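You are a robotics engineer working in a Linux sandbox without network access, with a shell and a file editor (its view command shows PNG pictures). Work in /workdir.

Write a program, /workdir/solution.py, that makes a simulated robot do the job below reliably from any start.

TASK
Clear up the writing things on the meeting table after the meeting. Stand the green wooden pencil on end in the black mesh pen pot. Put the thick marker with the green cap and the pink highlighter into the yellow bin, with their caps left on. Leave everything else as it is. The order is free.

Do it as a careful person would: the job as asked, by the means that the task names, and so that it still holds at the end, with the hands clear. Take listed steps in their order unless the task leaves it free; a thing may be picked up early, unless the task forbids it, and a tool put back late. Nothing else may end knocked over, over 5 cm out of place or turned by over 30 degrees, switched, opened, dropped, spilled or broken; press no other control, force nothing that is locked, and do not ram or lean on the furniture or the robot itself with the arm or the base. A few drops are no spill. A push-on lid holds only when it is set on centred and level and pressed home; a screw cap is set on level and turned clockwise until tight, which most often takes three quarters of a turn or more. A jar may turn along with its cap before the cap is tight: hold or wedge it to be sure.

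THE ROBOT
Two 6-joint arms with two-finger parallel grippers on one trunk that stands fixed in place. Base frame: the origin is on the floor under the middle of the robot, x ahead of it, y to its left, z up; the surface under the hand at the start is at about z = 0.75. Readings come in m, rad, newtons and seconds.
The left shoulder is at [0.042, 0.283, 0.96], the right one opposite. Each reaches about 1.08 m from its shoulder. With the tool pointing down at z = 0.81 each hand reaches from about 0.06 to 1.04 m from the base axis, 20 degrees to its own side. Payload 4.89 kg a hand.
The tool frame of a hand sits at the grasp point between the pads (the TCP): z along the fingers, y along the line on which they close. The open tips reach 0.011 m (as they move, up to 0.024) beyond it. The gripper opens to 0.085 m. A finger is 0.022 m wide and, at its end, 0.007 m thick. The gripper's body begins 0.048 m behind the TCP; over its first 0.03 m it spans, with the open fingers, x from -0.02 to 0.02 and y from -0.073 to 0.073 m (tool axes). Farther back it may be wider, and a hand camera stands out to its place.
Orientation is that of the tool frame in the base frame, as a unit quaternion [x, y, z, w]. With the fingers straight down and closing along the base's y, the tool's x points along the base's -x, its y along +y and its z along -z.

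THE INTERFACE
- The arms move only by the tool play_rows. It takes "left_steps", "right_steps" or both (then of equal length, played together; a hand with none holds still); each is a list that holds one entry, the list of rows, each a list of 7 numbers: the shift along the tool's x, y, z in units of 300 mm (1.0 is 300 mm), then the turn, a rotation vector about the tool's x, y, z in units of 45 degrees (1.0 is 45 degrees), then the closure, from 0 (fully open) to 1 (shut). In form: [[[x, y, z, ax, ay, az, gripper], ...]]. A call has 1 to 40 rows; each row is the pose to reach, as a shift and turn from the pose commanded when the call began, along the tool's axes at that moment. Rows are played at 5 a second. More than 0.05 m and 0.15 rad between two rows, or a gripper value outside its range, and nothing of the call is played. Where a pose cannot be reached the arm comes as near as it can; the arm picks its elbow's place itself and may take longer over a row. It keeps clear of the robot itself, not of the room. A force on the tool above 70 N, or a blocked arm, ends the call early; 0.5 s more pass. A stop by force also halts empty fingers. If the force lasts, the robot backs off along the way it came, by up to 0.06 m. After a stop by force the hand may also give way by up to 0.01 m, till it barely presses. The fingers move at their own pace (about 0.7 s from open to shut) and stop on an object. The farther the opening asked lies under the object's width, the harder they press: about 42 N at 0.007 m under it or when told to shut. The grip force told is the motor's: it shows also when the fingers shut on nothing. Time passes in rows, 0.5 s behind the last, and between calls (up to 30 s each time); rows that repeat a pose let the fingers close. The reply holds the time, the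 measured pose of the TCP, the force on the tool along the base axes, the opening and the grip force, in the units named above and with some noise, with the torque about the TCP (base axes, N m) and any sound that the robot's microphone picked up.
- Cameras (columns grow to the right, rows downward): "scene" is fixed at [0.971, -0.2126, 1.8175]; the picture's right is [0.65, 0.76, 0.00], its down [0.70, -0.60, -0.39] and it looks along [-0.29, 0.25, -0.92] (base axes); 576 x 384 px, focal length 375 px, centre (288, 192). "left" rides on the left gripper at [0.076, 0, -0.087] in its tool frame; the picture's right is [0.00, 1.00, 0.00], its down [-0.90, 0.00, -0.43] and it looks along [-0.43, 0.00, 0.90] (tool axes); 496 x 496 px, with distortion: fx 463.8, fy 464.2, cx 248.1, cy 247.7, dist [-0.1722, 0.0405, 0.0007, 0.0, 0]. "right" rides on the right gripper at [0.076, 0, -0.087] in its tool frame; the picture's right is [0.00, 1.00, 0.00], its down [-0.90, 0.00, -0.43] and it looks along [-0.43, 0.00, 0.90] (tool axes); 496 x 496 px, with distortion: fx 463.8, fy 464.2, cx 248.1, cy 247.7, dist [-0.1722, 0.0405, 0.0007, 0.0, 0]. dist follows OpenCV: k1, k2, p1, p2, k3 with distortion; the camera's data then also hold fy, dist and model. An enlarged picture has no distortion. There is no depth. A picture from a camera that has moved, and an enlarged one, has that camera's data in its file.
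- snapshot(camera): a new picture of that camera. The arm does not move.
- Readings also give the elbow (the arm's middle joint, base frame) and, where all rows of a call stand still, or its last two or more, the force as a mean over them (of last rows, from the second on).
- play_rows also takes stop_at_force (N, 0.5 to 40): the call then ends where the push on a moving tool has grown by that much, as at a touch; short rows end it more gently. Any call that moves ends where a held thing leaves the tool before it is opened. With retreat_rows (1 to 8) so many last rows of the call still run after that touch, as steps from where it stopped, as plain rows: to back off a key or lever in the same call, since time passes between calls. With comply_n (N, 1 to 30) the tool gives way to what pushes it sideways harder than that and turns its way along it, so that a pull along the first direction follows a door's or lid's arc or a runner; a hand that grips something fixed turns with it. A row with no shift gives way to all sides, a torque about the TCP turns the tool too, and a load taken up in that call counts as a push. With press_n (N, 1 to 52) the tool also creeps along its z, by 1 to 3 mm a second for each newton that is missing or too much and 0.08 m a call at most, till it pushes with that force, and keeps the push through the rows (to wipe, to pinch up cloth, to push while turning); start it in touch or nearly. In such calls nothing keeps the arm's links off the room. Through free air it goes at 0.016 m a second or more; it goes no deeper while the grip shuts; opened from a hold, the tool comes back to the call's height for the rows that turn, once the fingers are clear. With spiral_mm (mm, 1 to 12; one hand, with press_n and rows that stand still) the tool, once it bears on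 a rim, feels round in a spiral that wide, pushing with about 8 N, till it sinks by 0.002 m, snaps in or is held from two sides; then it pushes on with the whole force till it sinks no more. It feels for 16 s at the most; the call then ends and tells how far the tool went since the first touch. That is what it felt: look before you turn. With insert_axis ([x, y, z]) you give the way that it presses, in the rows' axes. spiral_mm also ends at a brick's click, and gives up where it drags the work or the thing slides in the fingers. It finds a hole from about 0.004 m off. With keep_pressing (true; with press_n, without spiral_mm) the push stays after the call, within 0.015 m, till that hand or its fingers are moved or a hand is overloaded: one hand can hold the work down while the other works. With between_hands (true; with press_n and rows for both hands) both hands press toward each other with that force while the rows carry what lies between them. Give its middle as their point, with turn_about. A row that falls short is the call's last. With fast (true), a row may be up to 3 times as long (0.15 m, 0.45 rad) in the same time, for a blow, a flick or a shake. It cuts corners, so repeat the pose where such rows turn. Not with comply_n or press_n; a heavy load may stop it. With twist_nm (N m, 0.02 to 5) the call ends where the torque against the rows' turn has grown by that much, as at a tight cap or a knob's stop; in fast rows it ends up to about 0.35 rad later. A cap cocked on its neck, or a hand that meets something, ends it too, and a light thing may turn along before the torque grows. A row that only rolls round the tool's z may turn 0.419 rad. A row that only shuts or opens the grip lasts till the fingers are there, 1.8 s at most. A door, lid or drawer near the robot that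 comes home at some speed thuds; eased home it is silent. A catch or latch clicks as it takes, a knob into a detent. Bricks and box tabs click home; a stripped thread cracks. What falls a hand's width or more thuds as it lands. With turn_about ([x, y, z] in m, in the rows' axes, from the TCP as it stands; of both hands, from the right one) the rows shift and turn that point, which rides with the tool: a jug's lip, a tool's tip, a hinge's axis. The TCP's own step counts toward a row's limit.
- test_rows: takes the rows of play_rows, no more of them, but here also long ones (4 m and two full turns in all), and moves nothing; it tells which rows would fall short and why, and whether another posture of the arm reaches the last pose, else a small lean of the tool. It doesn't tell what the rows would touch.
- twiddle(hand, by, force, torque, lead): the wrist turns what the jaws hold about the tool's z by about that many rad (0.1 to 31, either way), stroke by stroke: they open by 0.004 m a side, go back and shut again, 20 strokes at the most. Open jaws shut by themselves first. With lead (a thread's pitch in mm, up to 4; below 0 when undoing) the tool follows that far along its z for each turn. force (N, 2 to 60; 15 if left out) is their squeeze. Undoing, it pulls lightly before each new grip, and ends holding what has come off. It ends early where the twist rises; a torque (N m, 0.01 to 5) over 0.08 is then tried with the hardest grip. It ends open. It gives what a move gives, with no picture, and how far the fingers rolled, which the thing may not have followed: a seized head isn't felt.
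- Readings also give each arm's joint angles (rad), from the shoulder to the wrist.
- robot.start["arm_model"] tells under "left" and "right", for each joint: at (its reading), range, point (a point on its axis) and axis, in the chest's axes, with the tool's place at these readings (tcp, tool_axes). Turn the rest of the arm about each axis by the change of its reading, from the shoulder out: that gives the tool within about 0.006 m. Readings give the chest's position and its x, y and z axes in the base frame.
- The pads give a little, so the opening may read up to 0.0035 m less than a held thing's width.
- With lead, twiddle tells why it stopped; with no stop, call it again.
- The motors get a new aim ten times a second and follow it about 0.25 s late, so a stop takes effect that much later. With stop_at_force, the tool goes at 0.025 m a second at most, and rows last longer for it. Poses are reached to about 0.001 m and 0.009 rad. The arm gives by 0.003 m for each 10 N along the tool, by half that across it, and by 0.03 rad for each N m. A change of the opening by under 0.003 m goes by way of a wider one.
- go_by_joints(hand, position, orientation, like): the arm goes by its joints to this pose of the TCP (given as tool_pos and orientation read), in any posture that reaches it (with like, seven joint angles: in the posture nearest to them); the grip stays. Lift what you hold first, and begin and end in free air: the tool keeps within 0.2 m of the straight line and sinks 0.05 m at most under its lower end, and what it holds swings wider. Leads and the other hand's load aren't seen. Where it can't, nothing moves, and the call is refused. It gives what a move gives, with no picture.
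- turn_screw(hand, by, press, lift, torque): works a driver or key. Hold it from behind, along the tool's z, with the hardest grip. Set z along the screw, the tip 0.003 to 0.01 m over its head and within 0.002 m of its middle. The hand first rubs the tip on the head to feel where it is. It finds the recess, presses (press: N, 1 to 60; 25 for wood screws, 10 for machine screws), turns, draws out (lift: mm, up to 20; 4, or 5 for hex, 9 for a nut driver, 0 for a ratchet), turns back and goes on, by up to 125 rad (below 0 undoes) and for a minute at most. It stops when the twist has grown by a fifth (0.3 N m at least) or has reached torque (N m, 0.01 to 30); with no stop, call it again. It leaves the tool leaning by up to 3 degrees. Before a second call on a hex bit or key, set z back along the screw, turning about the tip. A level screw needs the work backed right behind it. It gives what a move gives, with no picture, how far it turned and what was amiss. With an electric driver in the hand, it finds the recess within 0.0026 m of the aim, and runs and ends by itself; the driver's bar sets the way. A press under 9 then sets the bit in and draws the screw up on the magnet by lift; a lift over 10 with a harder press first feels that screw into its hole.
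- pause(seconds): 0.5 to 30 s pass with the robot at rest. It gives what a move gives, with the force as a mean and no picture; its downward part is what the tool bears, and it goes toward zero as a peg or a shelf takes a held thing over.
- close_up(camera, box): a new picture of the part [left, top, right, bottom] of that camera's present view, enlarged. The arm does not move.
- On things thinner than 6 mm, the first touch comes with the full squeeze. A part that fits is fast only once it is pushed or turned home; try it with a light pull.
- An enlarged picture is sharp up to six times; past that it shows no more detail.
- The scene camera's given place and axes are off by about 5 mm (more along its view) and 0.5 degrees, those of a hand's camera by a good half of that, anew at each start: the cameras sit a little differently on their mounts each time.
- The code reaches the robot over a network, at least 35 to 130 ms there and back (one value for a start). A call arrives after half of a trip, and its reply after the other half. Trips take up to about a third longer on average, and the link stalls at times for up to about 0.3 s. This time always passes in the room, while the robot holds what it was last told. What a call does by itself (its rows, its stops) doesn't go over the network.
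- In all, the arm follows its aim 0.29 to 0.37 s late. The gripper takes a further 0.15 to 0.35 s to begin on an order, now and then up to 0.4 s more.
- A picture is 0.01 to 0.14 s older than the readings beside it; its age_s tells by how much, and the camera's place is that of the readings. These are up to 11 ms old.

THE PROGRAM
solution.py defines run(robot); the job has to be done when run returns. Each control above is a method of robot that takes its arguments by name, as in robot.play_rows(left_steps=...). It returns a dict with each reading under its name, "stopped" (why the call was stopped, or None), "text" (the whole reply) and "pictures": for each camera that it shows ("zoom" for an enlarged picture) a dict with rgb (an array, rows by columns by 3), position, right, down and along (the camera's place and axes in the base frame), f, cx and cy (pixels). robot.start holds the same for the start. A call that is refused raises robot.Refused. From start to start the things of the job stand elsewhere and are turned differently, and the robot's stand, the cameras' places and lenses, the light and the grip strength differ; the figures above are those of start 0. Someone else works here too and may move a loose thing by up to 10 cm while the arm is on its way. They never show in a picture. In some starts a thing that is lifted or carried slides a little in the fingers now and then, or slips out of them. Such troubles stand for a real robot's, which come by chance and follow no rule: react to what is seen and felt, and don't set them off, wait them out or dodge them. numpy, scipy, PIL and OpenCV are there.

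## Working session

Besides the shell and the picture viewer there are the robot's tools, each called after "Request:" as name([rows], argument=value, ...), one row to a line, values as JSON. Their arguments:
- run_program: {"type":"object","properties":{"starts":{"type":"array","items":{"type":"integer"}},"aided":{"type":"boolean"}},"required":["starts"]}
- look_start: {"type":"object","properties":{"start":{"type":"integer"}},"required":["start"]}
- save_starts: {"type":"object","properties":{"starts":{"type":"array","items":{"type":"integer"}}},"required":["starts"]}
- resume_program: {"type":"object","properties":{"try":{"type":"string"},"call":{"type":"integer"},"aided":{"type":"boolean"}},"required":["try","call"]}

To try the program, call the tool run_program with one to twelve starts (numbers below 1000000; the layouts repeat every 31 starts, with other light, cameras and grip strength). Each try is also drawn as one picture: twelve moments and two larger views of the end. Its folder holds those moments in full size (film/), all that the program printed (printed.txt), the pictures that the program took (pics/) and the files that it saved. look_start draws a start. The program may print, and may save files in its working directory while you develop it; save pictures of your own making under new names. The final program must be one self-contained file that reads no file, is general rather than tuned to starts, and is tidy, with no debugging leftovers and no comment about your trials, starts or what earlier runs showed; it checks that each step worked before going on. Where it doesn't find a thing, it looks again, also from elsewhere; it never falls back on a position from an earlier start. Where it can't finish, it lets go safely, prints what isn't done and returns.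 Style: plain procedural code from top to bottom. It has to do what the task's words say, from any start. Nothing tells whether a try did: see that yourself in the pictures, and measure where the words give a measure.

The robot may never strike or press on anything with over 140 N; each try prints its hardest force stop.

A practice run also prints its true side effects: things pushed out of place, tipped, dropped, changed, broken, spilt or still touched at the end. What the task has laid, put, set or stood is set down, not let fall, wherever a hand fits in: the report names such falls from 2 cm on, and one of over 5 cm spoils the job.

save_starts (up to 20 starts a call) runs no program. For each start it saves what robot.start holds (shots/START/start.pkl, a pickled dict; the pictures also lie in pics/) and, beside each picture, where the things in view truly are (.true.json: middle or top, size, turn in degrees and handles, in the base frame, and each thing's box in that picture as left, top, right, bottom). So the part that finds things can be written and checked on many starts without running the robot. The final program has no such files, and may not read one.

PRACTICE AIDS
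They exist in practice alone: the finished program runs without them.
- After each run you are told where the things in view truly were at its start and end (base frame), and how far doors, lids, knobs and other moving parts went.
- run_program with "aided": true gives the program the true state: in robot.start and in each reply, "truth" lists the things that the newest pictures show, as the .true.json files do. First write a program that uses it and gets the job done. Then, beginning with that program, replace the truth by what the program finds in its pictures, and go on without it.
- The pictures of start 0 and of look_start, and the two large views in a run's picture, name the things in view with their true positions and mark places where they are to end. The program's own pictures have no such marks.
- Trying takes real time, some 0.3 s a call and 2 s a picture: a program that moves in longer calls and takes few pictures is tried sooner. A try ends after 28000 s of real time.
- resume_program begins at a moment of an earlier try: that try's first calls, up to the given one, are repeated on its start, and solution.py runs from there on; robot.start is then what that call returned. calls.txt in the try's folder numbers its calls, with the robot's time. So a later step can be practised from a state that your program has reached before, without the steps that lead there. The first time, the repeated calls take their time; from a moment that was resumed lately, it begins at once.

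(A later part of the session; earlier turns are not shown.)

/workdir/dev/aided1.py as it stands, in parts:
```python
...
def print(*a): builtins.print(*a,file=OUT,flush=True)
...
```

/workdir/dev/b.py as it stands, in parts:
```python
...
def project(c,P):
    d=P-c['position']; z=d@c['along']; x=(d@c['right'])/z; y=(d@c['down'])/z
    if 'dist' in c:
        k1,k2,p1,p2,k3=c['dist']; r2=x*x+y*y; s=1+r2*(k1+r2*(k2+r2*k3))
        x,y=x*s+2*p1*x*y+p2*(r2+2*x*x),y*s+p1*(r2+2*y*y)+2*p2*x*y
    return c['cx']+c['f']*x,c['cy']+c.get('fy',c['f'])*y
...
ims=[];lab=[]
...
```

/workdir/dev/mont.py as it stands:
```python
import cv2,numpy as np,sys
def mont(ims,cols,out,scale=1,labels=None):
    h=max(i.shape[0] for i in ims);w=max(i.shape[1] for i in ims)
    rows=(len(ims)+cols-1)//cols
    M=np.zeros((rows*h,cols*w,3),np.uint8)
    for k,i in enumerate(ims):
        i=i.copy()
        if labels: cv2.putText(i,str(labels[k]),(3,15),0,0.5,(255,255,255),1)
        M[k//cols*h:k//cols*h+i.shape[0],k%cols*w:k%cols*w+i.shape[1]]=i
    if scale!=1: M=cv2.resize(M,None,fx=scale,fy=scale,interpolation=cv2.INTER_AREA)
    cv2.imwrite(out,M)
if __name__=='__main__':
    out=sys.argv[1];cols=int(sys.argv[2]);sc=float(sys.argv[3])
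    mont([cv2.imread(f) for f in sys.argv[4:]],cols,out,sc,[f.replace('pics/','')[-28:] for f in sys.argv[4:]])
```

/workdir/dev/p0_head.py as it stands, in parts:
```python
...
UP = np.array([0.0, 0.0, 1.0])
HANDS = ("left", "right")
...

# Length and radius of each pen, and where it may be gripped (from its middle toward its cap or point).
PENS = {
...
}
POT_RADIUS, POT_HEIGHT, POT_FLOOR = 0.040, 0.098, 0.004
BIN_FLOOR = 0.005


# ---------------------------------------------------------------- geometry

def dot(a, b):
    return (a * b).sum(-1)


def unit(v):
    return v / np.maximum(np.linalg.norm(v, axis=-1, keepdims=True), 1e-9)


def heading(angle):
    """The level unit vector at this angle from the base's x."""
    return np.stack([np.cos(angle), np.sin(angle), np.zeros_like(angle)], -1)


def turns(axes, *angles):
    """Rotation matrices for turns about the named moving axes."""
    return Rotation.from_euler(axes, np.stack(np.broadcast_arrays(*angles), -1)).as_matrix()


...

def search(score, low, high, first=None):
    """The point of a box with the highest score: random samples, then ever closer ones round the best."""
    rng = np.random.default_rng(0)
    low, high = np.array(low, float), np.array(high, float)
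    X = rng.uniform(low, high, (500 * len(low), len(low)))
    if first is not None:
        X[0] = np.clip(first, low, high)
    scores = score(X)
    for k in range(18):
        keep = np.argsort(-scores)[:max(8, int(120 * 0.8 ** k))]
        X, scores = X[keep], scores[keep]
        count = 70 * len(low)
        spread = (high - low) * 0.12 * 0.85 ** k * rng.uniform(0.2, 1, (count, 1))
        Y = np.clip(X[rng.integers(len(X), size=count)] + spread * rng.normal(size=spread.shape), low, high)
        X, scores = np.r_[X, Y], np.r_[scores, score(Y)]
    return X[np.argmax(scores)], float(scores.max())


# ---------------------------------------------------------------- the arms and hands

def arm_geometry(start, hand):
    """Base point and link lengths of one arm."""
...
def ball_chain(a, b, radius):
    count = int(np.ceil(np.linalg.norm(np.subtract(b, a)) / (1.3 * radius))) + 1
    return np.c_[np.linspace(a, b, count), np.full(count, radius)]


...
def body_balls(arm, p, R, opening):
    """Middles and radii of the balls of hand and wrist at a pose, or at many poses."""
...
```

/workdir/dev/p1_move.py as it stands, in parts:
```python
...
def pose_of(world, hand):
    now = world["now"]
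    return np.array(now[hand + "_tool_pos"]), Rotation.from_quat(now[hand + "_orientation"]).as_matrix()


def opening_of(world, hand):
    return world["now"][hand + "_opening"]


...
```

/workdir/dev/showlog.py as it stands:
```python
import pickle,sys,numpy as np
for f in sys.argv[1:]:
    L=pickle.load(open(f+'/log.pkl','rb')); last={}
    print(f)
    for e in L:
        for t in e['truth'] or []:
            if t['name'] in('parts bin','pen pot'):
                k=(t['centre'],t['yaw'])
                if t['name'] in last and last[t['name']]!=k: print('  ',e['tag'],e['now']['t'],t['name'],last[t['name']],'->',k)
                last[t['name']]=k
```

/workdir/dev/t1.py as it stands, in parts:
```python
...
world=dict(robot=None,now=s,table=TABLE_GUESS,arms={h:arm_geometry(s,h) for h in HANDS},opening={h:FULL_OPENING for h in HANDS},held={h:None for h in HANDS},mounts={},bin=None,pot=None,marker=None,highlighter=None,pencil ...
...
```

```bash
cd /workdir; python3 dev/showlog.py runs/006_*; for s in 3 5 7 8 9 10 11 12; do echo "-- $s"; grep -h "MOVED\|^==\|^down" runs/006_start$s/log.txt | cut -c1-110; tail -1 runs/006_start$s/log.txt | grep -o "('pencil[^)]*)"; done; grep -A12 "== pencil" runs/006_start8/log.txt | tail -4;  grep "in hand" runs/006_start{7,8}/log.txt | cut -c 15-
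```

```text
runs/006_start10
   out bin 63.9 parts bin ([0.936, -0.029, 0.805], 172.0) -> ([0.934, -0.026, 0.805], 172.0)
   down pot 187.1 pen pot ([0.791, -0.293, 0.799], 32.0) -> ([0.792, -0.292, 0.799], 31.0)
runs/006_start11
   down pot 204.0 pen pot ([0.777, -0.258, 0.799], -164.0) -> ([0.777, -0.259, 0.799], -164.0)
runs/006_start12
runs/006_start3
runs/006_start5
   down pot 194.2 pen pot ([0.888, -0.286, 0.799], 46.0) -> ([0.889, -0.288, 0.799], 46.0)
runs/006_start7
   down bin 58.0 parts bin ([0.922, -0.001, 0.805], 149.0) -> ([0.923, -0.001, 0.805], 149.0)
   down pot 178.4 pen pot ([0.698, -0.398, 0.799], -45.0) -> ([0.697, -0.398, 0.799], -45.0)
runs/006_start8
   down pot 190.6 pen pot ([0.859, -0.272, 0.799], -11.0) -> ([0.86, -0.271, 0.799], -12.0)
runs/006_start9
   out bin 53.2 parts bin ([0.939, 0.09, 0.805], 128.0) -> ([0.938, 0.09, 0.805], 128.0)
-- 3
== marker left {'left': 0.0013, 'right': -0.1986} [0.006 0.11  1.   ] [-0.01   0.002 -1.097  0.011  0.369  0.0
down 0.0009 t 48.8 [0.973, 0.0262, 0.7893] F [0.4, -0.2, 0.1] open 0.017 37.7  []
== highlighter left {'left': 0.0, 'right': -0.0004} [-0.015 -0.16  -1.   ] [-0.024  0.017 -0.607 -0.06   0.41 
down 0.0051 t 109.5 [0.9987, 0.0519, 0.7967] F [0.9, 0.6, 0.7] open 0.0167 37.4 stopped in row 27 (left hand):
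== pencil right {'left': 0.0131, 'right': 0.0131} [0.037 0.55  1.   ] [ 0.708  0.14  -0.   ] 8.7
down 0.0071 t 179.9 [0.8229, -0.0371, 0.8897] F [1.0, -0.1, 0.9] open 0.0083 37.9 stopped in row 7 (right hand
('pencil', [0.835, -0.027, 0.84], 40.0, 8)
-- 5
== marker left {'left': -0.005, 'right': -0.3216} [-0.004  0.361 -1.   ] [-0.023 -0.018  0.242 -0.028 -0.378  
down 0.0012 t 54.5 [0.9676, -0.0613, 0.793] F [0.8, -0.1, -0.5] open 0.0164 32.1  []
== highlighter right {'left': -0.0049, 'right': 0.0063} [-0.003 -0.065  1.   ] [ 0.019  0.007 -0.847 -0.079  0
down 0.0115 t 127.5 [1.0181, -0.0608, 0.8001] F [-0.1, 0.9, 1.0] open 0.0166 30.9 stopped in row 26 (right han
   MOVED marker [ 0.97608725 -0.07049848  0.765     ] {'name': 'whiteboard marker', 'centre': [0.976, -0.072, 
== pencil right {'left': 0.0123, 'right': 0.0131} [0.037 0.55  1.   ] [-1.048  0.14  -0.011] 8.4
down 0.0073 t 194.2 [0.8951, -0.2984, 0.8894] F [0.6, -1.3, 1.6] open 0.007 32.1 stopped in row 5 (right hand)
('pencil', [0.904, -0.314, 0.84], -29.0, 7)
-- 7
== marker left {'left': 0.0169, 'right': -0.1938} [-0.001 -0.196  1.   ] [-1.200e-02 -1.000e-03 -2.368e+00 -2.
down 0.0065 t 58.0 [0.9291, -0.0057, 0.7898] F [-0.7, -0.4, 1.0] open 0.0169 30.0 stopped in row 27 (left hand
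== highlighter left {'left': 0.0099, 'right': 0.0067} [ 0.001 -0.237 -1.   ] [ 0.03   0.007 -0.719 -0.098 -0.0
down 0.0079 t 117.3 [0.8913, 0.0112, 0.8027] F [0.0, -0.3, 1.3] open 0.0167 29.8 stopped in row 27 (left hand)
== pencil right {'left': 0.0131, 'right': 0.0131} [0.037 0.55  1.   ] [ 3.112  0.14  -0.01 ] 8.3
down 0.0084 t 178.4 [0.6832, -0.3978, 0.8912] F [0.0, 0.1, 0.2] open 0.0073 30.3 stopped in row 5 (right hand)
('pencil', [0.666, -0.397, 0.84], 148.0, 8)
-- 8
== marker left {'left': 0.017, 'right': -0.1973} [-0.    -0.204 -1.   ] [-0.009 -0.001  0.773  0.024  0.204  0
down 0.0006 t 55.0 [0.933, 0.0096, 0.7837] F [0.5, -0.4, 1.1] open 0.0168 35.6 stopped in row 27 (left hand): 
== highlighter right {'left': 0.0054, 'right': 0.0058} [-0.01  -0.113  1.   ] [ 0.02  -0.     2.297  0.141  0.
down 0.0081 t 126.7 [0.9152, 0.0284, 0.8025] F [-0.2, 0.1, 0.4] open 0.0168 35.6 stopped in row 27 (right hand
== pencil right {'left': 0.013, 'right': 0.0131} [0.037 0.55  1.   ] [ 0.838  0.14  -0.003] 9.0
down 0.0073 t 190.6 [0.8696, -0.2617, 0.8904] F [1.1, -0.4, 0.9] open 0.0073 35.9 stopped in row 5 (right hand
('pencil', [0.88, -0.248, 0.84], 75.0, 8)
-- 9
== marker left {'left': 0.0171, 'right': -0.2813} [ 0.001 -0.242  1.   ] [-1.700e-02  1.000e-03  2.376e+00  2.
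down 0.0033 t 45.1 [0.9462, 0.0757, 0.7855] F [-1.4, 0.2, 1.7] open 0.0168 26.7  []
== highlighter left {'left': 0.0114, 'right': -0.0019} [-0.003  0.237 -1.   ] [ 3.100e-02 -1.000e-03 -2.442e+0
down 0.0132 t 100.3 [0.9154, 0.1169, 0.808] F [-0.2, 0.2, 1.3] open 0.0167 26.7 stopped in row 27 (left hand):
== pencil right {'left': 0.0131, 'right': 0.0131} [0.037 0.55  1.   ] [2.706 0.14  0.015] 7.5
down 0.0068 t 163.7 [0.6883, -0.3485, 0.89] F [-0.4, 0.1, 1.4] open 0.0085 27.5 stopped in row 6 (right hand):
('pencil', [0.673, -0.343, 0.84], 157.0, 9)
-- 10
== marker left {'left': 0.0171, 'right': -0.1167} [ 0.001 -0.187  1.   ] [ 1.000e-03 -0.000e+00 -2.353e+00 -3.
down 0.0024 t 55.9 [0.9283, -0.0253, 0.7851] F [-1.0, 0.5, 2.1] open 0.0166 25.4  []
== highlighter right {'left': 0.0071, 'right': 0.0075} [-0.    -0.232  1.   ] [-4.400e-02 -0.000e+00  2.137e+0
down 0.0124 t 124.1 [0.9706, -0.0335, 0.7979] F [0.3, -1.3, 0.9] open 0.0171 25.8 stopped in row 25 (right han
== pencil right {'left': 0.0131, 'right': 0.0131} [0.037 0.55  1.   ] [0.83  0.14  0.003] 8.9
down 0.0075 t 187.1 [0.7997, -0.2821, 0.8896] F [0.4, 0.0, 1.1] open 0.0071 25.9 stopped in row 5 (right hand)
('pencil', [0.812, -0.269, 0.84], 78.0, 8)
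-- 11
== marker left {'left': 0.0127, 'right': -0.1954} [-0.005 -0.208 -1.   ] [ 1.900e-02  1.000e-03  2.298e+00  6.
down 0.0014 t 58.1 [0.9515, -0.0404, 0.7869] F [0.3, -0.2, 0.4] open 0.0167 26.2  []
== highlighter right {'left': 0.0038, 'right': 0.0086} [-0.038 -0.033 -1.   ] [-2.900e-02  6.000e-03 -2.376e+0
down 0.0023 t 125.8 [0.9702, -0.0151, 0.8014] F [-0.3, 0.0, 0.7] open 0.0168 27.0 stopped in row 27 (right han
== pencil left {'left': 0.0131, 'right': 0.0131} [0.037 0.55  1.   ] [-1.361e+00  1.400e-01  1.000e-03] 9.0
down 0.0071 t 204.0 [0.7788, -0.2723, 0.888] F [-0.2, -0.3, 0.6] open 0.0083 26.9 stopped in row 5 (left hand)
('pencil', [0.782, -0.289, 0.84], -78.0, 8)
-- 12
== marker left {'left': 0.0101, 'right': -0.4042} [-0.023  0.126 -1.   ] [ 0.005 -0.009  2.459  0.143  0.353  
down 0.0037 t 52.9 [0.9849, 0.0457, 0.7945] F [0.4, 0.0, 3.2] open 0.0168 32.9  []
== highlighter left {'left': 0.0027, 'right': -0.0013} [-0.011  0.139 -1.   ] [ 0.016 -0.039 -2.878 -0.094  0.
down 0.0050 t 104.3 [0.9916, 0.0525, 0.7955] F [0.8, -0.6, 2.1] open 0.0166 32.7 stopped in row 26 (left hand)
== pencil left {'left': 0.0131, 'right': 0.0131} [0.037 0.55  1.   ] [-1.085  0.14  -0.004] 9.1
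down 0.0071 t 170.3 [0.7816, -0.3492, 0.8898] F [0.7, 0.3, 0.8] open 0.0086 32.5 stopped in row 5 (left hand):
('pencil', [0.789, -0.363, 0.84], -63.0, 8)
   in hand pencil [-0.0277 -0.0002  0.0448] model [-0.0284 -0.0011  0.044 ] tilt 90 model 90.0
   place [ 0.838  0.14  -0.003] 0.0164
over t 180.5 [0.8571, -0.2778, 1.0171] F [-0.8, 0.8, -0.4] open 0.0076 35.4  []
   in hand pencil [-0.0283  0.0002  0.046 ] model [-0.0284 -0.0011  0.044 ] tilt 8 model 8.0
7/log.txt:   in hand marker [-0.0013 -0.0003  0.0194] model [0.0014 0.0003 0.018 ] tilt 90 model 90.0
7/log.txt:   in hand marker [-0.0013 -0.0003  0.0194] model [0.0014 0.0003 0.018 ] tilt 90 model 90.0
7/log.txt:   in hand marker [-0.0015 -0.0002  0.0264] model [0.0014 0.0003 0.018 ] tilt 93 model 88.7
7/log.txt:   in hand marker [-0.0015 -0.0002  0.0264] model [0.0014 0.0003 0.018 ] tilt 93 model 88.7
7/log.txt:   in hand marker [-0.0007  0.0003  0.0258] model [0.0014 0.0003 0.018 ] tilt 90 model 88.9
7/log.txt:   in hand highlighter [0.0029 0.0001 0.0185] model [0.0007 0.0001 0.0186] tilt 90 model 89.7
7/log.txt:   in hand highlighter [0.0029 0.0001 0.0185] model [0.0007 0.0001 0.0186] tilt 90 model 89.7
7/log.txt:   in hand highlighter [ 0.0028 -0.0002  0.0189] model [0.0007 0.0001 0.0186] tilt 84 model 83.7
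7/log.txt:   in hand highlighter [ 0.0028 -0.0002  0.0189] model [0.0007 0.0001 0.0186] tilt 84 model 83.7
7/log.txt:   in hand highlighter [0.0032 0.0006 0.0192] model [0.0007 0.0001 0.0186] tilt 83 model 83.5
7/log.txt:   in hand pencil [-0.0278  0.0005  0.0448] model [-0.0279  0.0002  0.0442] tilt 90 model 89.8
7/log.txt:   in hand pencil [-0.0283  0.0005  0.0439] model [-0.0279  0.0002  0.0442] tilt 90 model 89.8
7/log.txt:   in hand pencil [-0.0283  0.      0.0449] model [-0.0279  0.0002  0.0442] tilt 8 model 8.1
7/log.txt:   in hand pencil [-0.0283  0.      0.0449] model [-0.0279  0.0002  0.0442] tilt 8 model 8.1
7/log.txt:   in hand pencil [-0.0287  0.0004  0.0458] model [-0.0279  0.0002  0.0442] tilt 7 model 7.7
8/log.txt:   in hand marker [ 0.0027 -0.      0.0179] model [0.0006 0.0001 0.018 ] tilt 90 model 89.9
8/log.txt:   in hand marker [ 0.0027 -0.      0.0179] model [0.0006 0.0001 0.018 ] tilt 90 model 89.9
8/log.txt:   in hand marker [0.0026 0.0003 0.0188] model [0.0006 0.0001 0.018 ] tilt 91 model 88.9
8/log.txt:   in hand marker [0.0026 0.0003 0.0188] model [0.0006 0.0001 0.018 ] tilt 91 model 88.9
8/log.txt:   in hand marker [ 0.0027 -0.0002  0.019 ] model [0.0006 0.0001 0.018 ] tilt 91 model 89.3
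8/log.txt:   in hand highlighter [ 0.0084 -0.      0.0185] model [ 0.0106 -0.0002  0.0182] tilt 90 model 89.5
8/log.txt:   in hand highlighter [ 0.0084 -0.      0.0185] model [ 0.0106 -0.0002  0.0182] tilt 90 model 89.5
8/log.txt:   in hand highlighter [0.0086 0.0002 0.0181] model [ 0.0106 -0.0002  0.0182] tilt 98 model 81.3
8/log.txt:   in hand highlighter [0.0086 0.0002 0.0181] model [ 0.0106 -0.0002  0.0182] tilt 98 model 81.3
8/log.txt:   in hand highlighter [ 0.0082 -0.0001  0.0178] model [ 0.0106 -0.0002  0.0182] tilt 98 model 81.7
8/log.txt:   in hand pencil [-0.0277 -0.0002  0.0448] model [-0.0284 -0.0011  0.044 ] tilt 90 model 90.0
8/log.txt:   in hand pencil [-0.0277 -0.0002  0.0448] model [-0.0284 -0.0011  0.044 ] tilt 90 model 90.0
8/log.txt:   in hand pencil [-0.0283  0.0002  0.046 ] model [-0.0284 -0.0011  0.044 ] tilt 8 model 8.0
8/log.txt:   in hand pencil [-0.0283  0.0002  0.046 ] model [-0.0284 -0.0011  0.044 ] tilt 8 model 8.0
8/log.txt:   in hand pencil [-0.028  -0.0001  0.0452] model [-0.0284 -0.0011  0.044 ] tilt 8 model 8.0
```

```bash
cd /workdir; cat > dev/data.py <<'E'
import pickle,glob,json,numpy as np
def load(pattern='runs/00[46]_*',starts=True):
    D=[]
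    if starts:
        for d in sorted(glob.glob('shots/*')):
            s=pickle.load(open(d+'/start.pkl','rb')); T={}
            for c in ('scene','left','right'):
                for t in json.load(open(f'{d}/pics/000_{c}.true.json'))['things']: T[t['name']]=t
            for c in ('scene','left','right'): D.append(dict(run=d,tag='start',cam=c,pic=s['pictures'][c],T=T,now=s,held={'left':None,'right':None}))
    for d in sorted(glob.glob(pattern)):
        T={}
        for e in pickle.load(open(d+'/log.pkl','rb')):
            T=dict(T); T.update({t['name']:t for t in e['truth'] or []}); e['T']=T; e['run']=d; D.append(e)
    return D
E
cat > dev/prof.py <<'E'
import sys; sys.path.insert(0,'dev')
from data import *; import cv2
from mont import mont
exec(open('dev/b.py').read().split("a=np.radians")[0].split("\n",3)[3])
D=load(starts=False); ims=[]
for name,k in (('marker','whiteboard marker'),('highlighter','highlighter'),('pencil','pencil')):
  for e in D:
    if e['tag']=='hover '+name:
        t=e['T'][k]; a=np.radians(t['yaw']); ex=np.array([np.cos(a),np.sin(a),0])*(-1 if name=='pencil' else 1); ey=np.cross([0,0,1],ex)
        A,B=np.meshgrid(np.arange(-0.1,0.1,1/3000),np.arange(-0.016,0.016,1/3000))
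        u,v=project(e['pic'],np.array(t['centre'])+A[...,None]*ex+B[...,None]*ey)
        im=cv2.remap(e['pic']['rgb'][...,::-1].copy(),u.astype('f4'),v.astype('f4'),cv2.INTER_CUBIC); im=np.clip(im*1.5,0,255).astype('u1')
        for x in range(0,600,30): cv2.line(im,(x,0),(x,14 if x%150==0 else 6),(0,0,255))
        cv2.line(im,(0,48),(20,48),(0,0,255)); ims.append(im)
n=len(ims)//3
mont([ims[j*n+i] for i in range(n) for j in range(3)],3,'dev/m1.png')
E
python3 dev/prof.py
```

```text
(no output)
```

View /workdir/dev/m1.png

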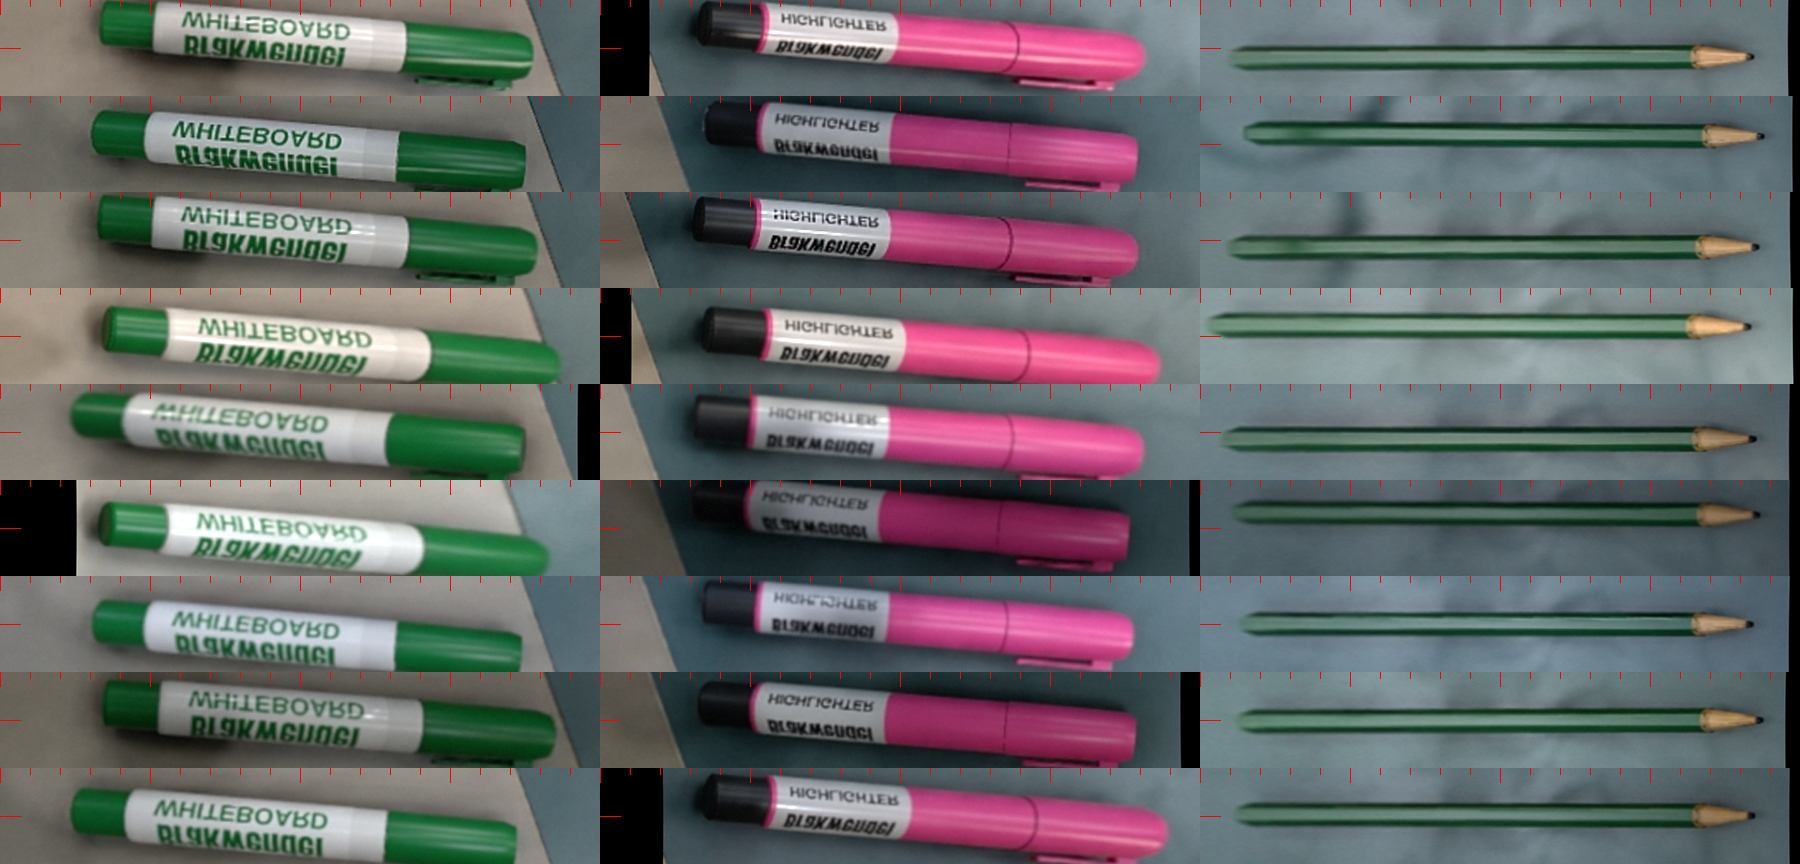

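```bash
cd /workdir; cat > dev/potv.py <<'E'
import sys; sys.path.insert(0,'dev')
from data import *; import cv2
from mont import mont
exec(open('dev/b.py').read().split("a=np.radians")[0].split("\n",3)[3])
D=load(starts=False); ims=[];lab=[]
for e in D:
    if e['run'][-2:] in('t3','t5','10') and e['tag'] in('view pot','zoom over pot','down pot','out pot','check pot','zoom end pot','hover pencil'):
      for z in ((0.752,0.847) if e['tag']=='view pot' else (0.847,)):
        t=e['T']['pen pot']
        A,B=np.meshgrid(np.arange(-0.08,0.08,1/1500),np.arange(-0.08,0.08,1/1500))
        u,v=project(e['pic'],np.array([*t['centre'][:2],z])+np.stack([A,B,0*A],-1))
        im=cv2.remap(e['pic']['rgb'][...,::-1].copy(),u.astype('f4'),v.astype('f4'),cv2.INTER_CUBIC); im=np.clip(im*1.5,0,255).astype('u1')
        for r in (30,40,50):
            for a in range(0,360,45): cv2.circle(im,(int(120+1.5*r*np.cos(np.radians(a))),int(120+1.5*r*np.sin(np.radians(a)))),1,(0,0,255),-1)
        ims.append(im); lab.append(e['tag']+' %.2f'%z)
mont(ims,8,'dev/m1.png',1,lab)
E
python3 dev/potv.py
```

```text
(no output)
```

View /workdir/dev/m1.png

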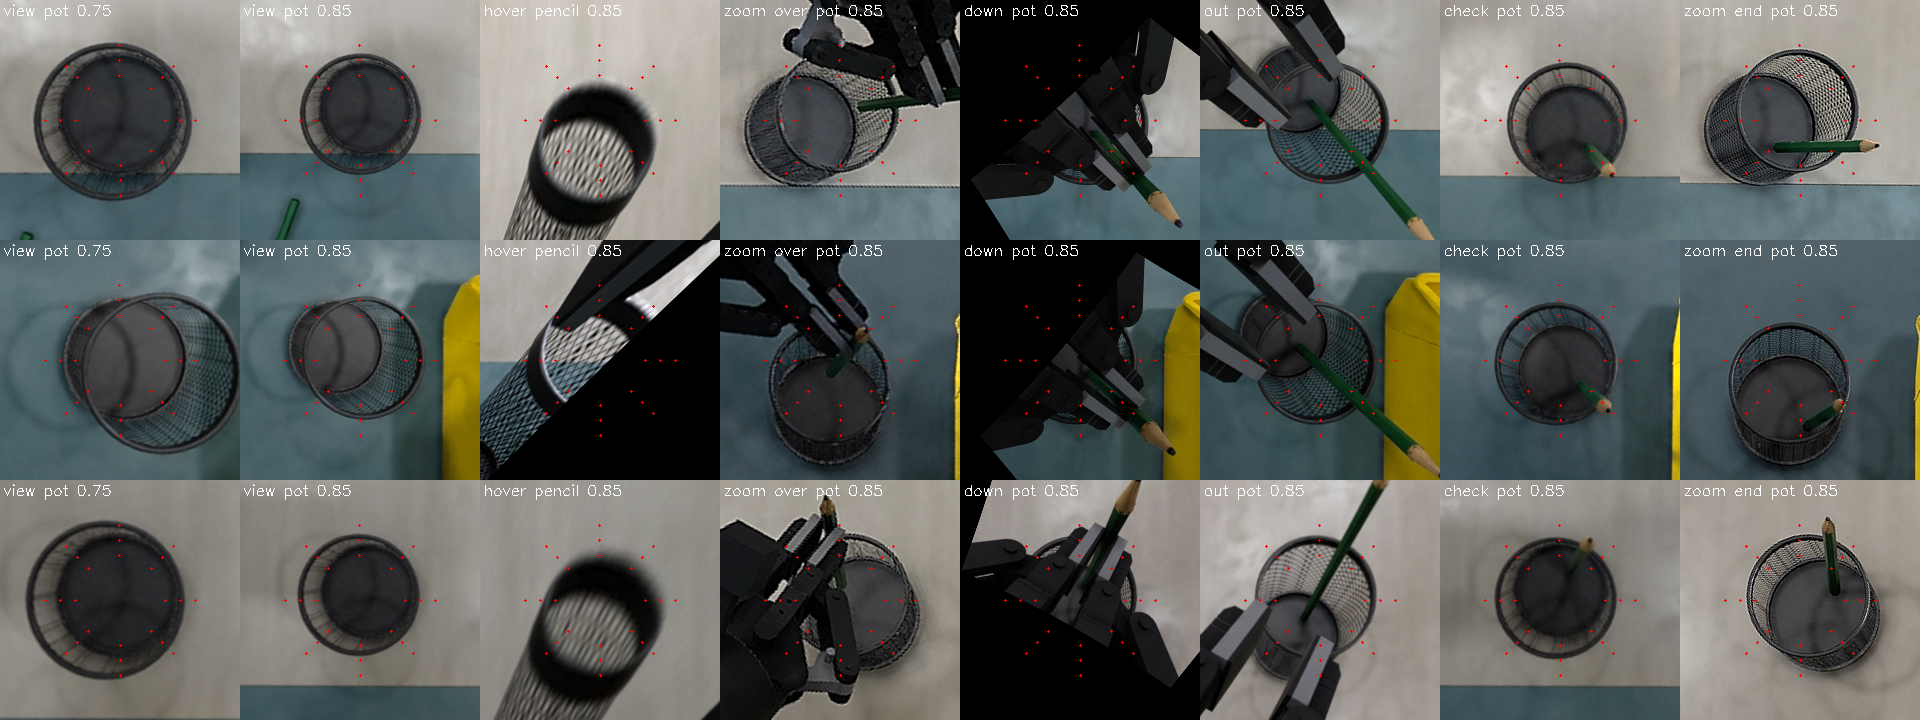

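```bash
cd /workdir; python3 - <<'E'
p='dev/p0_head.py'; s=open(p).read()
a=s.index('# Length and radius'); b=s.index('POT_RADIUS')
s=s[:a]+'''# Length and radius of each pen.  From its middle toward its cap or point: where it may be gripped,
# and the stretches that show its colour.
PENS = {
    "marker": dict(length=0.143, radius=0.0085, grip=(-0.045, 0.010), colour="green", contrast=0.35,
                   coloured=[(-0.0715, -0.0535), (0.0295, 0.0715)]),
    "highlighter": dict(length=0.143, radius=0.0085, grip=(-0.045, 0.010), colour="pink", contrast=0.3,
                        coloured=[(-0.0085, 0.0715)]),
    "pencil": dict(length=0.172, radius=0.0037, grip=(0.035, 0.050), colour="green", contrast=0.2,
                   coloured=[(-0.086, 0.066)]),
}
'''+s[b:]
a=s.index('def search'); b=s.index('# ---------------------------------------------------------------- the arms')
s=s[:a]+'''def refine(score, X, spread, low=-np.inf, high=np.inf, rounds=18):
    """Improve on the candidates X by ever closer random samples round the best.  Returns the best and its score."""
    rng = np.random.default_rng(0)
    scores = score(X)
    count = 60 * X.shape[1]
    for k in range(rounds):
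        keep = np.argsort(-scores)[:max(6, int(80 * 0.75 ** k))]
        X, scores = X[keep], scores[keep]
        steps = rng.normal(size=(count, X.shape[1])) * rng.uniform(0.2, 1, (count, 1)) * spread * 0.85 ** k
        Y = np.clip(X[rng.integers(len(X), size=count)] + steps, low, high)
        X, scores = np.r_[X, Y], np.r_[scores, score(Y)]
    return X[np.argmax(scores)], float(scores.max())


def search(score, low, high, first=None):
    """The point of a box with the highest score, and that score."""
    low, high = np.array(low, float), np.array(high, float)
    X = np.random.default_rng(1).uniform(low, high, (500 * len(low), len(low)))
    if first is not None:
        X[0] = np.clip(first, low, high)
    return refine(score, X, 0.12 * (high - low), low, high)


'''+s[b:]
s=s.replace('''BIN_FLOOR = 0.005
''','''BIN_FLOOR = 0.005
# The bin's outline, as (x, half width, z) from the middle of its foot, x toward its low front.
BIN_CORNERS = np.array([[x, side * y, z] for side in (-1, 1) for x, y, z in (
    (-0.103, 0.075, 0.0), (0.085, 0.075, 0.0), (0.113, 0.075, 0.033), (0.119, 0.079, 0.057),
    (0.087, 0.080, 0.104), (-0.100, 0.080, 0.104), (-0.119, 0.078, 0.110), (-0.119, 0.078, 0.098))])
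WORK_AREA = np.array([[0.45, -0.75], [1.2, 0.6]])
''')
open(p,'w').write(s)
E
cat > dev/p2_see.py <<'E'

# ---------------------------------------------------------------- pictures

def project(view, points):
    """The pixels at which points show in a picture, and their depths."""
    local = (points - view["position"]).astype(np.float32) @ view["axes"].astype(np.float32)
    depth = np.maximum(local[..., 2], 1e-3)
    x, y = np.clip(local[..., 0] / depth, -3, 3), np.clip(local[..., 1] / depth, -3, 3)
    k1, k2, p1, p2, k3 = view["dist"].tolist()
    r2 = x * x + y * y
    scale = 1 + r2 * (k1 + r2 * (k2 + r2 * k3)) + 2 * (p1 * y + p2 * x)
    (fx, _, cx), (_, fy, cy) = view["K"][:2].tolist()
    return fx * (x * scale + p2 * r2) + cx, fy * (y * scale + p1 * r2) + cy, depth


def sight_lines(view, pixels):
    """For each pixel, where its line of sight is at a depth of 1, in the camera's axes."""
    return cv2.undistortPoints(pixels.astype(float).reshape(-1, 1, 2), view["K"], view["dist"])[:, 0]


def on_level(view, pixels, z):
    rays = np.c_[sight_lines(view, pixels), np.ones(len(pixels))] @ view["axes"].T
    return view["position"] + rays * ((z - view["position"][2]) / np.minimum(rays[:, 2:], -0.05))


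def in_work_area(points):
    return ((points[:, :2] > WORK_AREA[0]) & (points[:, :2] < WORK_AREA[1])).all(1)


def sample(view, channel, points):
    """A channel's values where these points show; 0 outside the picture."""
    u, v, _ = project(view, points.reshape(len(points), -1, 3))
    values = [cv2.remap(view[channel], u[i:i + 30000], v[i:i + 30000], cv2.INTER_LINEAR) for i in range(0, len(u), 30000)]
    return np.concatenate(values).reshape(points.shape[:-1])


def free_of(view, middles, radii):
    """1 in the pixels that these balls don't hide."""
    mask = np.ones(view["light"].shape, np.float32)
    for u, v, depth, radius in zip(*project(view, middles), radii):
        if depth > 1.5 * radius and max(abs(u), abs(v)) < 5000:
            cv2.circle(mask, (round(u), round(v)), round(view["K"][0, 0] * radius / depth), 0, -1)
    return mask


def make_view(world, picture, on_hand):
    """A picture prepared for the search: its camera, its colour channels, and where the robot hides things."""
    r, g, b = cv2.split(cv2.GaussianBlur(picture["rgb"].astype(np.float32), (0, 0), 0.8))
    view = dict(position=np.array(picture["position"]), dist=np.array(picture.get("dist", np.zeros(5)), float),
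                axes=np.array([picture["right"], picture["down"], picture["along"]]).T, on_hand=on_hand,
                K=np.array([[picture["f"], 0, picture["cx"]], [0, picture.get("fy", picture["f"]), picture["cy"]], [0, 0, 1]]),
                light=np.log(r + g + b + 15), green=(g - np.maximum(r, b)) / (g + 10),
                pink=(np.minimum(r, 1.6 * b) - g) / (r + 15), yellow=(np.minimum(r, g) - b) / (np.maximum(r, g) + 15))
    spare = 0.002 if on_hand else 0.012
    body, pens = [], [np.zeros((0, 4))]
    for hand in HANDS:
        p, R = pose_of(world, hand)
        middles, radii = body_balls(world["arms"][hand], p, R, max(opening_of(world, hand), 0.004))
        body += [np.c_[middles, radii], ball_chain(middles[-1], world["now"][hand + "_elbow"], 0.06)]
        held = world["held"][hand]
        if held:
            reach = R @ held["axis"] * PENS[held["name"]]["length"] / 2
            middle = p + R @ held["middle"]
            pens.append(ball_chain(middle - reach, middle + reach, PENS[held["name"]]["radius"] + 0.001))
    body, pens = np.vstack(body), np.vstack(pens)
    view["past robot"] = free_of(view, body[:, :3], body[:, 3] + spare)
    view["free"] = view["past robot"] * free_of(view, pens[:, :3], pens[:, 3] + spare)
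    return view


# ---------------------------------------------------------------- finding things

def pen_match(view, name, middles, axes, mask="free"):
    """How well a picture shows the pen at each of these poses: near 1 if wholly and plainly, near 0 if not at all.

    The pen's coloured stretches must show as a stripe of its width, and the stripe must end where they end.
    """
    pen = PENS[name]
    along = np.arange(-pen["length"] / 2 - 0.01, pen["length"] / 2 + 0.012, 0.004)
    stretches = np.array([(along > a) & (along < b) for a, b in pen["coloured"]])
    sight = middles - view["position"]
    across = unit(np.cross(axes, sight))
    flank = pen["radius"] + max(0.003, 2.2 * np.linalg.norm(sight, axis=1).mean() / view["K"][0, 0])
    offsets = np.array([-flank, -0.55 * pen["radius"], 0.55 * pen["radius"], flank])
    points = (middles[:, None, None] + along[:, None, None] * axes[:, None, None]
              + offsets[:, None] * across[:, None, None])
    colour = sample(view, pen["colour"], points)
    stripe = np.minimum(colour[..., 1], colour[..., 2]) - np.maximum(colour[..., 0], colour[..., 3])
    stripe = np.tanh(np.maximum(stripe, -0.02) / pen["contrast"]) * sample(view, mask, points[:, :, 1])
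    if name == "pencil":
        yellow = sample(view, "yellow", points[:, :, ::3])
        stripe *= np.abs(yellow[..., 0] - yellow[..., 1]) < 0.35
    shown = np.maximum(stripe @ stretches.T / stretches.sum(1), 0)
    stray = np.maximum(stripe[:, ~stretches.any(0)], 0).sum(1) / stretches.sum()
    match = 0.5 * (shown.mean(1) + shown.min(1)) - 0.5 * stray
    if name == "highlighter":
        light = sample(view, "light", points[:, :, 1:3]).mean(2)
        label, tail = (along > -0.048) & (along < -0.012), (along > -0.069) & (along < -0.056)
        match *= 0.75 + 0.25 * np.tanh(2 * (light[:, label].mean(1) - light[:, tail].mean(1)))
    if name == "pencil":
        wood = sample(view, "yellow", points[:, (along > 0.067) & (along < 0.076)]).mean(1)
        match *= 0.9 + 0.1 * np.tanh(8 * (wood[:, 1:3].mean(1) - wood[:, ::3].mean(1)))
    return match


def find_pen(view, name, level):
    """The best match of the pen lying on this level: its middle and axis, and the match."""
    pen = PENS[name]
    z = level + pen["radius"]
    colour = view[pen["colour"]]
    size = 0.012 * view["K"][0, 0] / (view["position"][2] - z)
    salient = (cv2.GaussianBlur(colour, (0, 0), size / 6) - cv2.GaussianBlur(colour, (0, 0), size * 1.5)) * view["free"]
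    peaks = (salient == cv2.dilate(salient, np.ones((int(size) | 1,) * 2))) & (salient > 0.04) & (colour > 0.05)
    if not peaks.any():
        return None, 0.0
    spots = on_level(view, np.argwhere(peaks)[np.argsort(-salient[peaks])][:, ::-1], z)
    spots = spots[in_work_area(spots)][:40]
    if not len(spots):
        return None, 0.0
    first, last = pen["coloured"][-1]
    spot, share, yaw = (a.ravel() for a in np.meshgrid(np.arange(len(spots)), [0.25, 0.5, 0.75], np.arange(0, 6.28, 0.07)))
    middles = spots[spot] - (first + share * (last - first))[:, None] * heading(yaw)

    def match(X):
        return pen_match(view, name, np.c_[X[:, :2], np.full(len(X), z)], heading(X[:, 2]))

    X, best = refine(match, np.c_[middles[:, :2], yaw], [0.008, 0.008, 0.08])
    return (np.array([X[0], X[1], z]), heading(X[2])), best


def pot_match(view, spots, table):
    """How plainly the dark rings of the pot's rim and foot show for each of these spots, and what share is in view."""
    ring = heading(np.arange(28) * 2 * np.pi / 28)
    pixel = (view["position"][2] - table) / view["K"][0, 0]
    radii = POT_RADIUS - 0.0015 + np.array([0, max(0.004, 2.5 * pixel)])
    shape = np.concatenate([ring[:, None] * radii[:, None] + z * UP for z in (POT_HEIGHT - 0.002, POT_FLOOR)])
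    points = np.c_[spots, np.full(len(spots), table)][:, None, None] + shape
    light, free = sample(view, "light", points), sample(view, "free", points).min(2)
    return (np.tanh((light[..., 1] - light[..., 0]) / 0.25) * free).mean(1), free.mean(1)


def find_pot(view, table, near=None, reach=0.0):
    """The best match of the pot, anywhere or near a spot: its place, the match, and the share in view."""
    low, high = WORK_AREA if near is None else (near - reach, near + reach)
    grid = np.mgrid[low[0]:high[0]:0.005, low[1]:high[1]:0.005].reshape(2, -1).T
    if near is None:
        grid = grid[sample(view, "free", np.c_[grid, np.full(len(grid), table)][:, None])[:, 0] > 0.5]
    if not len(grid):
        return None, 0.0, 0.0
    spot, best = refine(lambda X: pot_match(view, X, table)[0], grid, [0.004, 0.004], low, high, rounds=10)
    return spot, best, float(pot_match(view, spot[None], table)[1][0])


def bin_outline(view, table):
    """Sight lines to the edge of the largest yellow patch on the table, where nothing hides it, and the patch's middle."""
    mask = cv2.morphologyEx((view["yellow"] > 0.45).astype(np.uint8), cv2.MORPH_OPEN, np.ones((3, 3)))
    patches = [c[:, 0] for c in cv2.findContours(mask, cv2.RETR_EXTERNAL, cv2.CHAIN_APPROX_NONE)[0] if len(c) > 40]
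    flats = [on_level(view, patch, table + 0.06) for patch in patches]
    areas = [cv2.contourArea(flat[:, :2].astype(np.float32)) * in_work_area(flat).any() for flat in flats]
    if max(areas, default=0) < 0.003:
        return None
    middle = flats[np.argmax(areas)].mean(0)
    pixels = np.vstack([patch for patch, flat, area in zip(patches, flats, areas)
                        if area > 0.001 and np.linalg.norm(flat.mean(0) - middle) < 0.2])
    clear = cv2.erode(view["free"], np.ones((7, 7)), borderValue=0)
    pixels = pixels[clear[pixels[:, 1], pixels[:, 0]] > 0]
    return (sight_lines(view, pixels[::1 + len(pixels) // 250]), middle) if len(pixels) > 40 else None


def bin_misfit(view, edge, pose, table):
    """How far, in metres, each edge point lies outside the outline that the bin has at this pose."""
    corners = BIN_CORNERS @ turns("ZYX", pose[2], 0, 0).T + [pose[0], pose[1], table]
    local = (corners - view["position"]) @ view["axes"]
    flat = local[:, :2] / np.maximum(local[:, 2:], 0.02)
    hull = flat[cv2.convexHull(flat.astype(np.float32), returnPoints=False)[:, 0]]
    sides = unit(np.roll(hull, -1, 0) - hull)
    normals = np.c_[sides[:, 1], -sides[:, 0]]
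    return (edge @ normals.T - dot(hull, normals)).max(1) * local[:, 2].mean()


def find_bin(views, table, known=None):
    """The bin's pose that fits its outline in the pictures best, and the share of the outline that fits.

    With a known pose, only poses near it are tried, and what the pictures leave open stays as it was.
    """
    outlines = [(view, *outline) for view in views if (outline := bin_outline(view, table))]
    if not outlines:
        return None, 0.0

    def misfit(pose):
        parts = [bin_misfit(view, edge, pose, table) / (0.002 if view["on_hand"] else 0.008) for view, edge, _ in outlines]
        return np.concatenate(parts + ([] if known is None else [(pose - known) / [0.004, 0.004, 0.04]]))

    guesses = [known] if known is not None else [[*outlines[0][2][:2], yaw] for yaw in np.arange(8) * np.pi / 4]
    fits = [least_squares(misfit, guess, loss="soft_l1", x_scale=[0.01, 0.01, 0.1], max_nfev=40) for guess in guesses]
    fits = [least_squares(misfit, fit.x, loss="cauchy", x_scale=[0.01, 0.01, 0.1], max_nfev=20) for fit in fits]
    best = min(fits, key=lambda fit: fit.cost)
    return best.x, float(np.mean(np.abs(best.fun) < 2))

E
cat > dev/tv.py <<'E'
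import sys,time,collections; sys.path.insert(0,'dev')
from data import *
for f in ('p0_head','p1_move','p2_see','p3_plan'): exec(open(f'dev/{f}.py').read())
s0=pickle.load(open('shots/0/start.pkl','rb')); ARMS={h:arm_geometry(s0,h) for h in HANDS}
def view_of(e): return make_view(dict(now=e['now'],held=e['held'],arms=ARMS),e['pic'],e['cam'] in HANDS)
def true_pen(T,name):
    k={'marker':'whiteboard marker'}.get(name,name)
    if k not in T: return None
    t=T[k]; c=np.array(t['centre'])
    if name=='pencil': return c,None,t['tilt']
    return c,None,t['tilt']
E
cat > dev/tv_pen.py <<'E'
exec(open('dev/tv.py').read())
D=load(); R=collections.defaultdict(list); t0=time.time()
for e in D:
    if not any(e['tag'].startswith(k) for k in('start','hover','zoom table','check bin','view')): continue
    if e['tag']=='start' and int(e['run'].split('/')[1])%2: continue
    v=view_of(e)
    for name in PENS:
        tp=true_pen(e['T'],name)
        if tp is None: continue
        pose,m=find_pen(v,name,0.75)
        err=np.inf if pose is None else np.linalg.norm((pose[0]-(0.0045*pose[1] if name!='pencil' else 0)-tp[0])[:2])
        R[name,'hand' if e['cam'] in HANDS else e['cam']].append((m,err,e['run'],e['tag'],e['cam'],None if pose is None else np.degrees(np.arctan2(pose[1][1],pose[1][0])),tp[0]))
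print(time.time()-t0)
pickle.dump(R,open('dev/R.pkl','wb'))
for k,L in sorted(R.items()):
    m=np.array([l[0] for l in L]); err=np.array([l[1] for l in L]); ok=err<0.02
    print(k,'right',ok.sum(),'match pct',np.round(np.percentile(m[ok],[0,5,25,50,95]),2),'err',np.round(1e3*np.percentile(err[ok],[50,90,100]),1),'wrong',(~ok).sum())
    for l in sorted([l for l in L if l[1]>=0.02],key=lambda l:-l[0])[:3]: print('     ',round(l[0],2),round(l[1],3),l[2:5])
    own=[l for l in L if l[3]=='hover '+k[0]]
    if own: print('   hover',[(round(l[0],2),round(float(l[1])*1e3,1),round(l[5])) for l in own])
E
python3 dev/tv_pen.py
```

```text
50.761324405670166
('highlighter', 'hand') right 34 match pct [0.   0.39 0.64 0.83 0.92] err [ 7.1 15.8 19.3] wrong 58
      0.92 0.074 ('runs/006_start10', 'hover highlighter', 'right')
      0.92 0.073 ('runs/006_start5', 'hover highlighter', 'right')
      0.92 0.075 ('runs/006_start8', 'hover highlighter', 'right')
   hover [(0.89, 4.8, -62), (0.92, 73.7, 119), (0.87, 2.0, -67), (0.86, 6.2, -62), (0.71, 86.5, 116), (0.92, 72.5, 116), (0.86, 0.8, -67), (0.92, 74.7, 116), (0.88, 7.3, -62)]
('highlighter', 'scene') right 10 match pct [0.79 0.79 0.81 0.83 0.84] err [ 8.  13.7 19.2] wrong 0
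('highlighter', 'zoom') right 13 match pct [0.25 0.43 0.74 0.81 0.86] err [ 6.  15.1 18.3] wrong 11
      0.93 0.071 ('runs/006_start5', 'zoom table', 'zoom')
      0.85 0.029 ('runs/006_start3', 'zoom table', 'zoom')
      0.75 0.074 ('runs/006_start8', 'zoom table', 'zoom')
('marker', 'hand') right 44 match pct [0.07 0.23 0.36 0.56 0.69] err [ 6.   9.7 13.1] wrong 48
      0.35 0.022 ('runs/006_start3', 'hover marker', 'left')
      0.29 0.027 ('runs/006_start7', 'check bin', 'left')
      0.23 0.119 ('runs/006_start8', 'check bin', 'left')
   hover [(0.57, 3.8, -64), (0.63, 1.6, -64), (0.64, 2.5, -64), (0.21, 133.4, -84), (0.35, 22.4, 114), (0.57, 7.5, -64), (0.62, 5.1, -64), (0.59, 3.2, -64), (0.55, 5.0, -65)]
('marker', 'scene') right 10 match pct [0.38 0.44 0.53 0.55 0.59] err [ 8.9 12.5 18.6] wrong 0
('marker', 'zoom') right 15 match pct [0.2  0.21 0.53 0.6  0.68] err [ 6.5 10.2 15. ] wrong 9
      0.32 0.029 ('runs/006_start7', 'zoom table', 'zoom')
      0.22 0.111 ('runs/006_start9', 'zoom table', 'zoom')
      0.2 0.083 ('runs/006_start8', 'zoom table', 'zoom')
('pencil', 'hand') right 46 match pct [0.06 0.38 0.69 0.78 0.92] err [ 4.   8.4 16.9] wrong 46
      0.73 0.021 ('runs/006_start8', 'view pot', 'right')
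      0.72 0.022 ('runs/006_start8', 'hover pencil', 'right')
      0.7 0.023 ('runs/004_start0', 'view pot', 'left')
   hover [(0.75, 3.1, 110), (0.85, 4.1, 110), (0.79, 2.9, 110), (0.58, 40.2, -70), (0.7, 2.5, 110), (0.82, 5.2, 110), (0.75, 1.6, 110), (0.72, 22.1, -70), (0.81, 1.0, 110)]
('pencil', 'scene') right 10 match pct [0.57 0.59 0.62 0.65 0.73] err [ 7.9 12.  13.5] wrong 0
('pencil', 'zoom') right 17 match pct [0.31 0.42 0.63 0.69 0.8 ] err [ 6.9 17.9 18.1] wrong 7
      0.64 0.02 ('runs/006_start12', 'zoom table', 'zoom')
      0.49 0.245 ('runs/006_start8', 'zoom table', 'zoom')
      0.27 0.299 ('runs/006_start8', 'zoom table', 'zoom')
```

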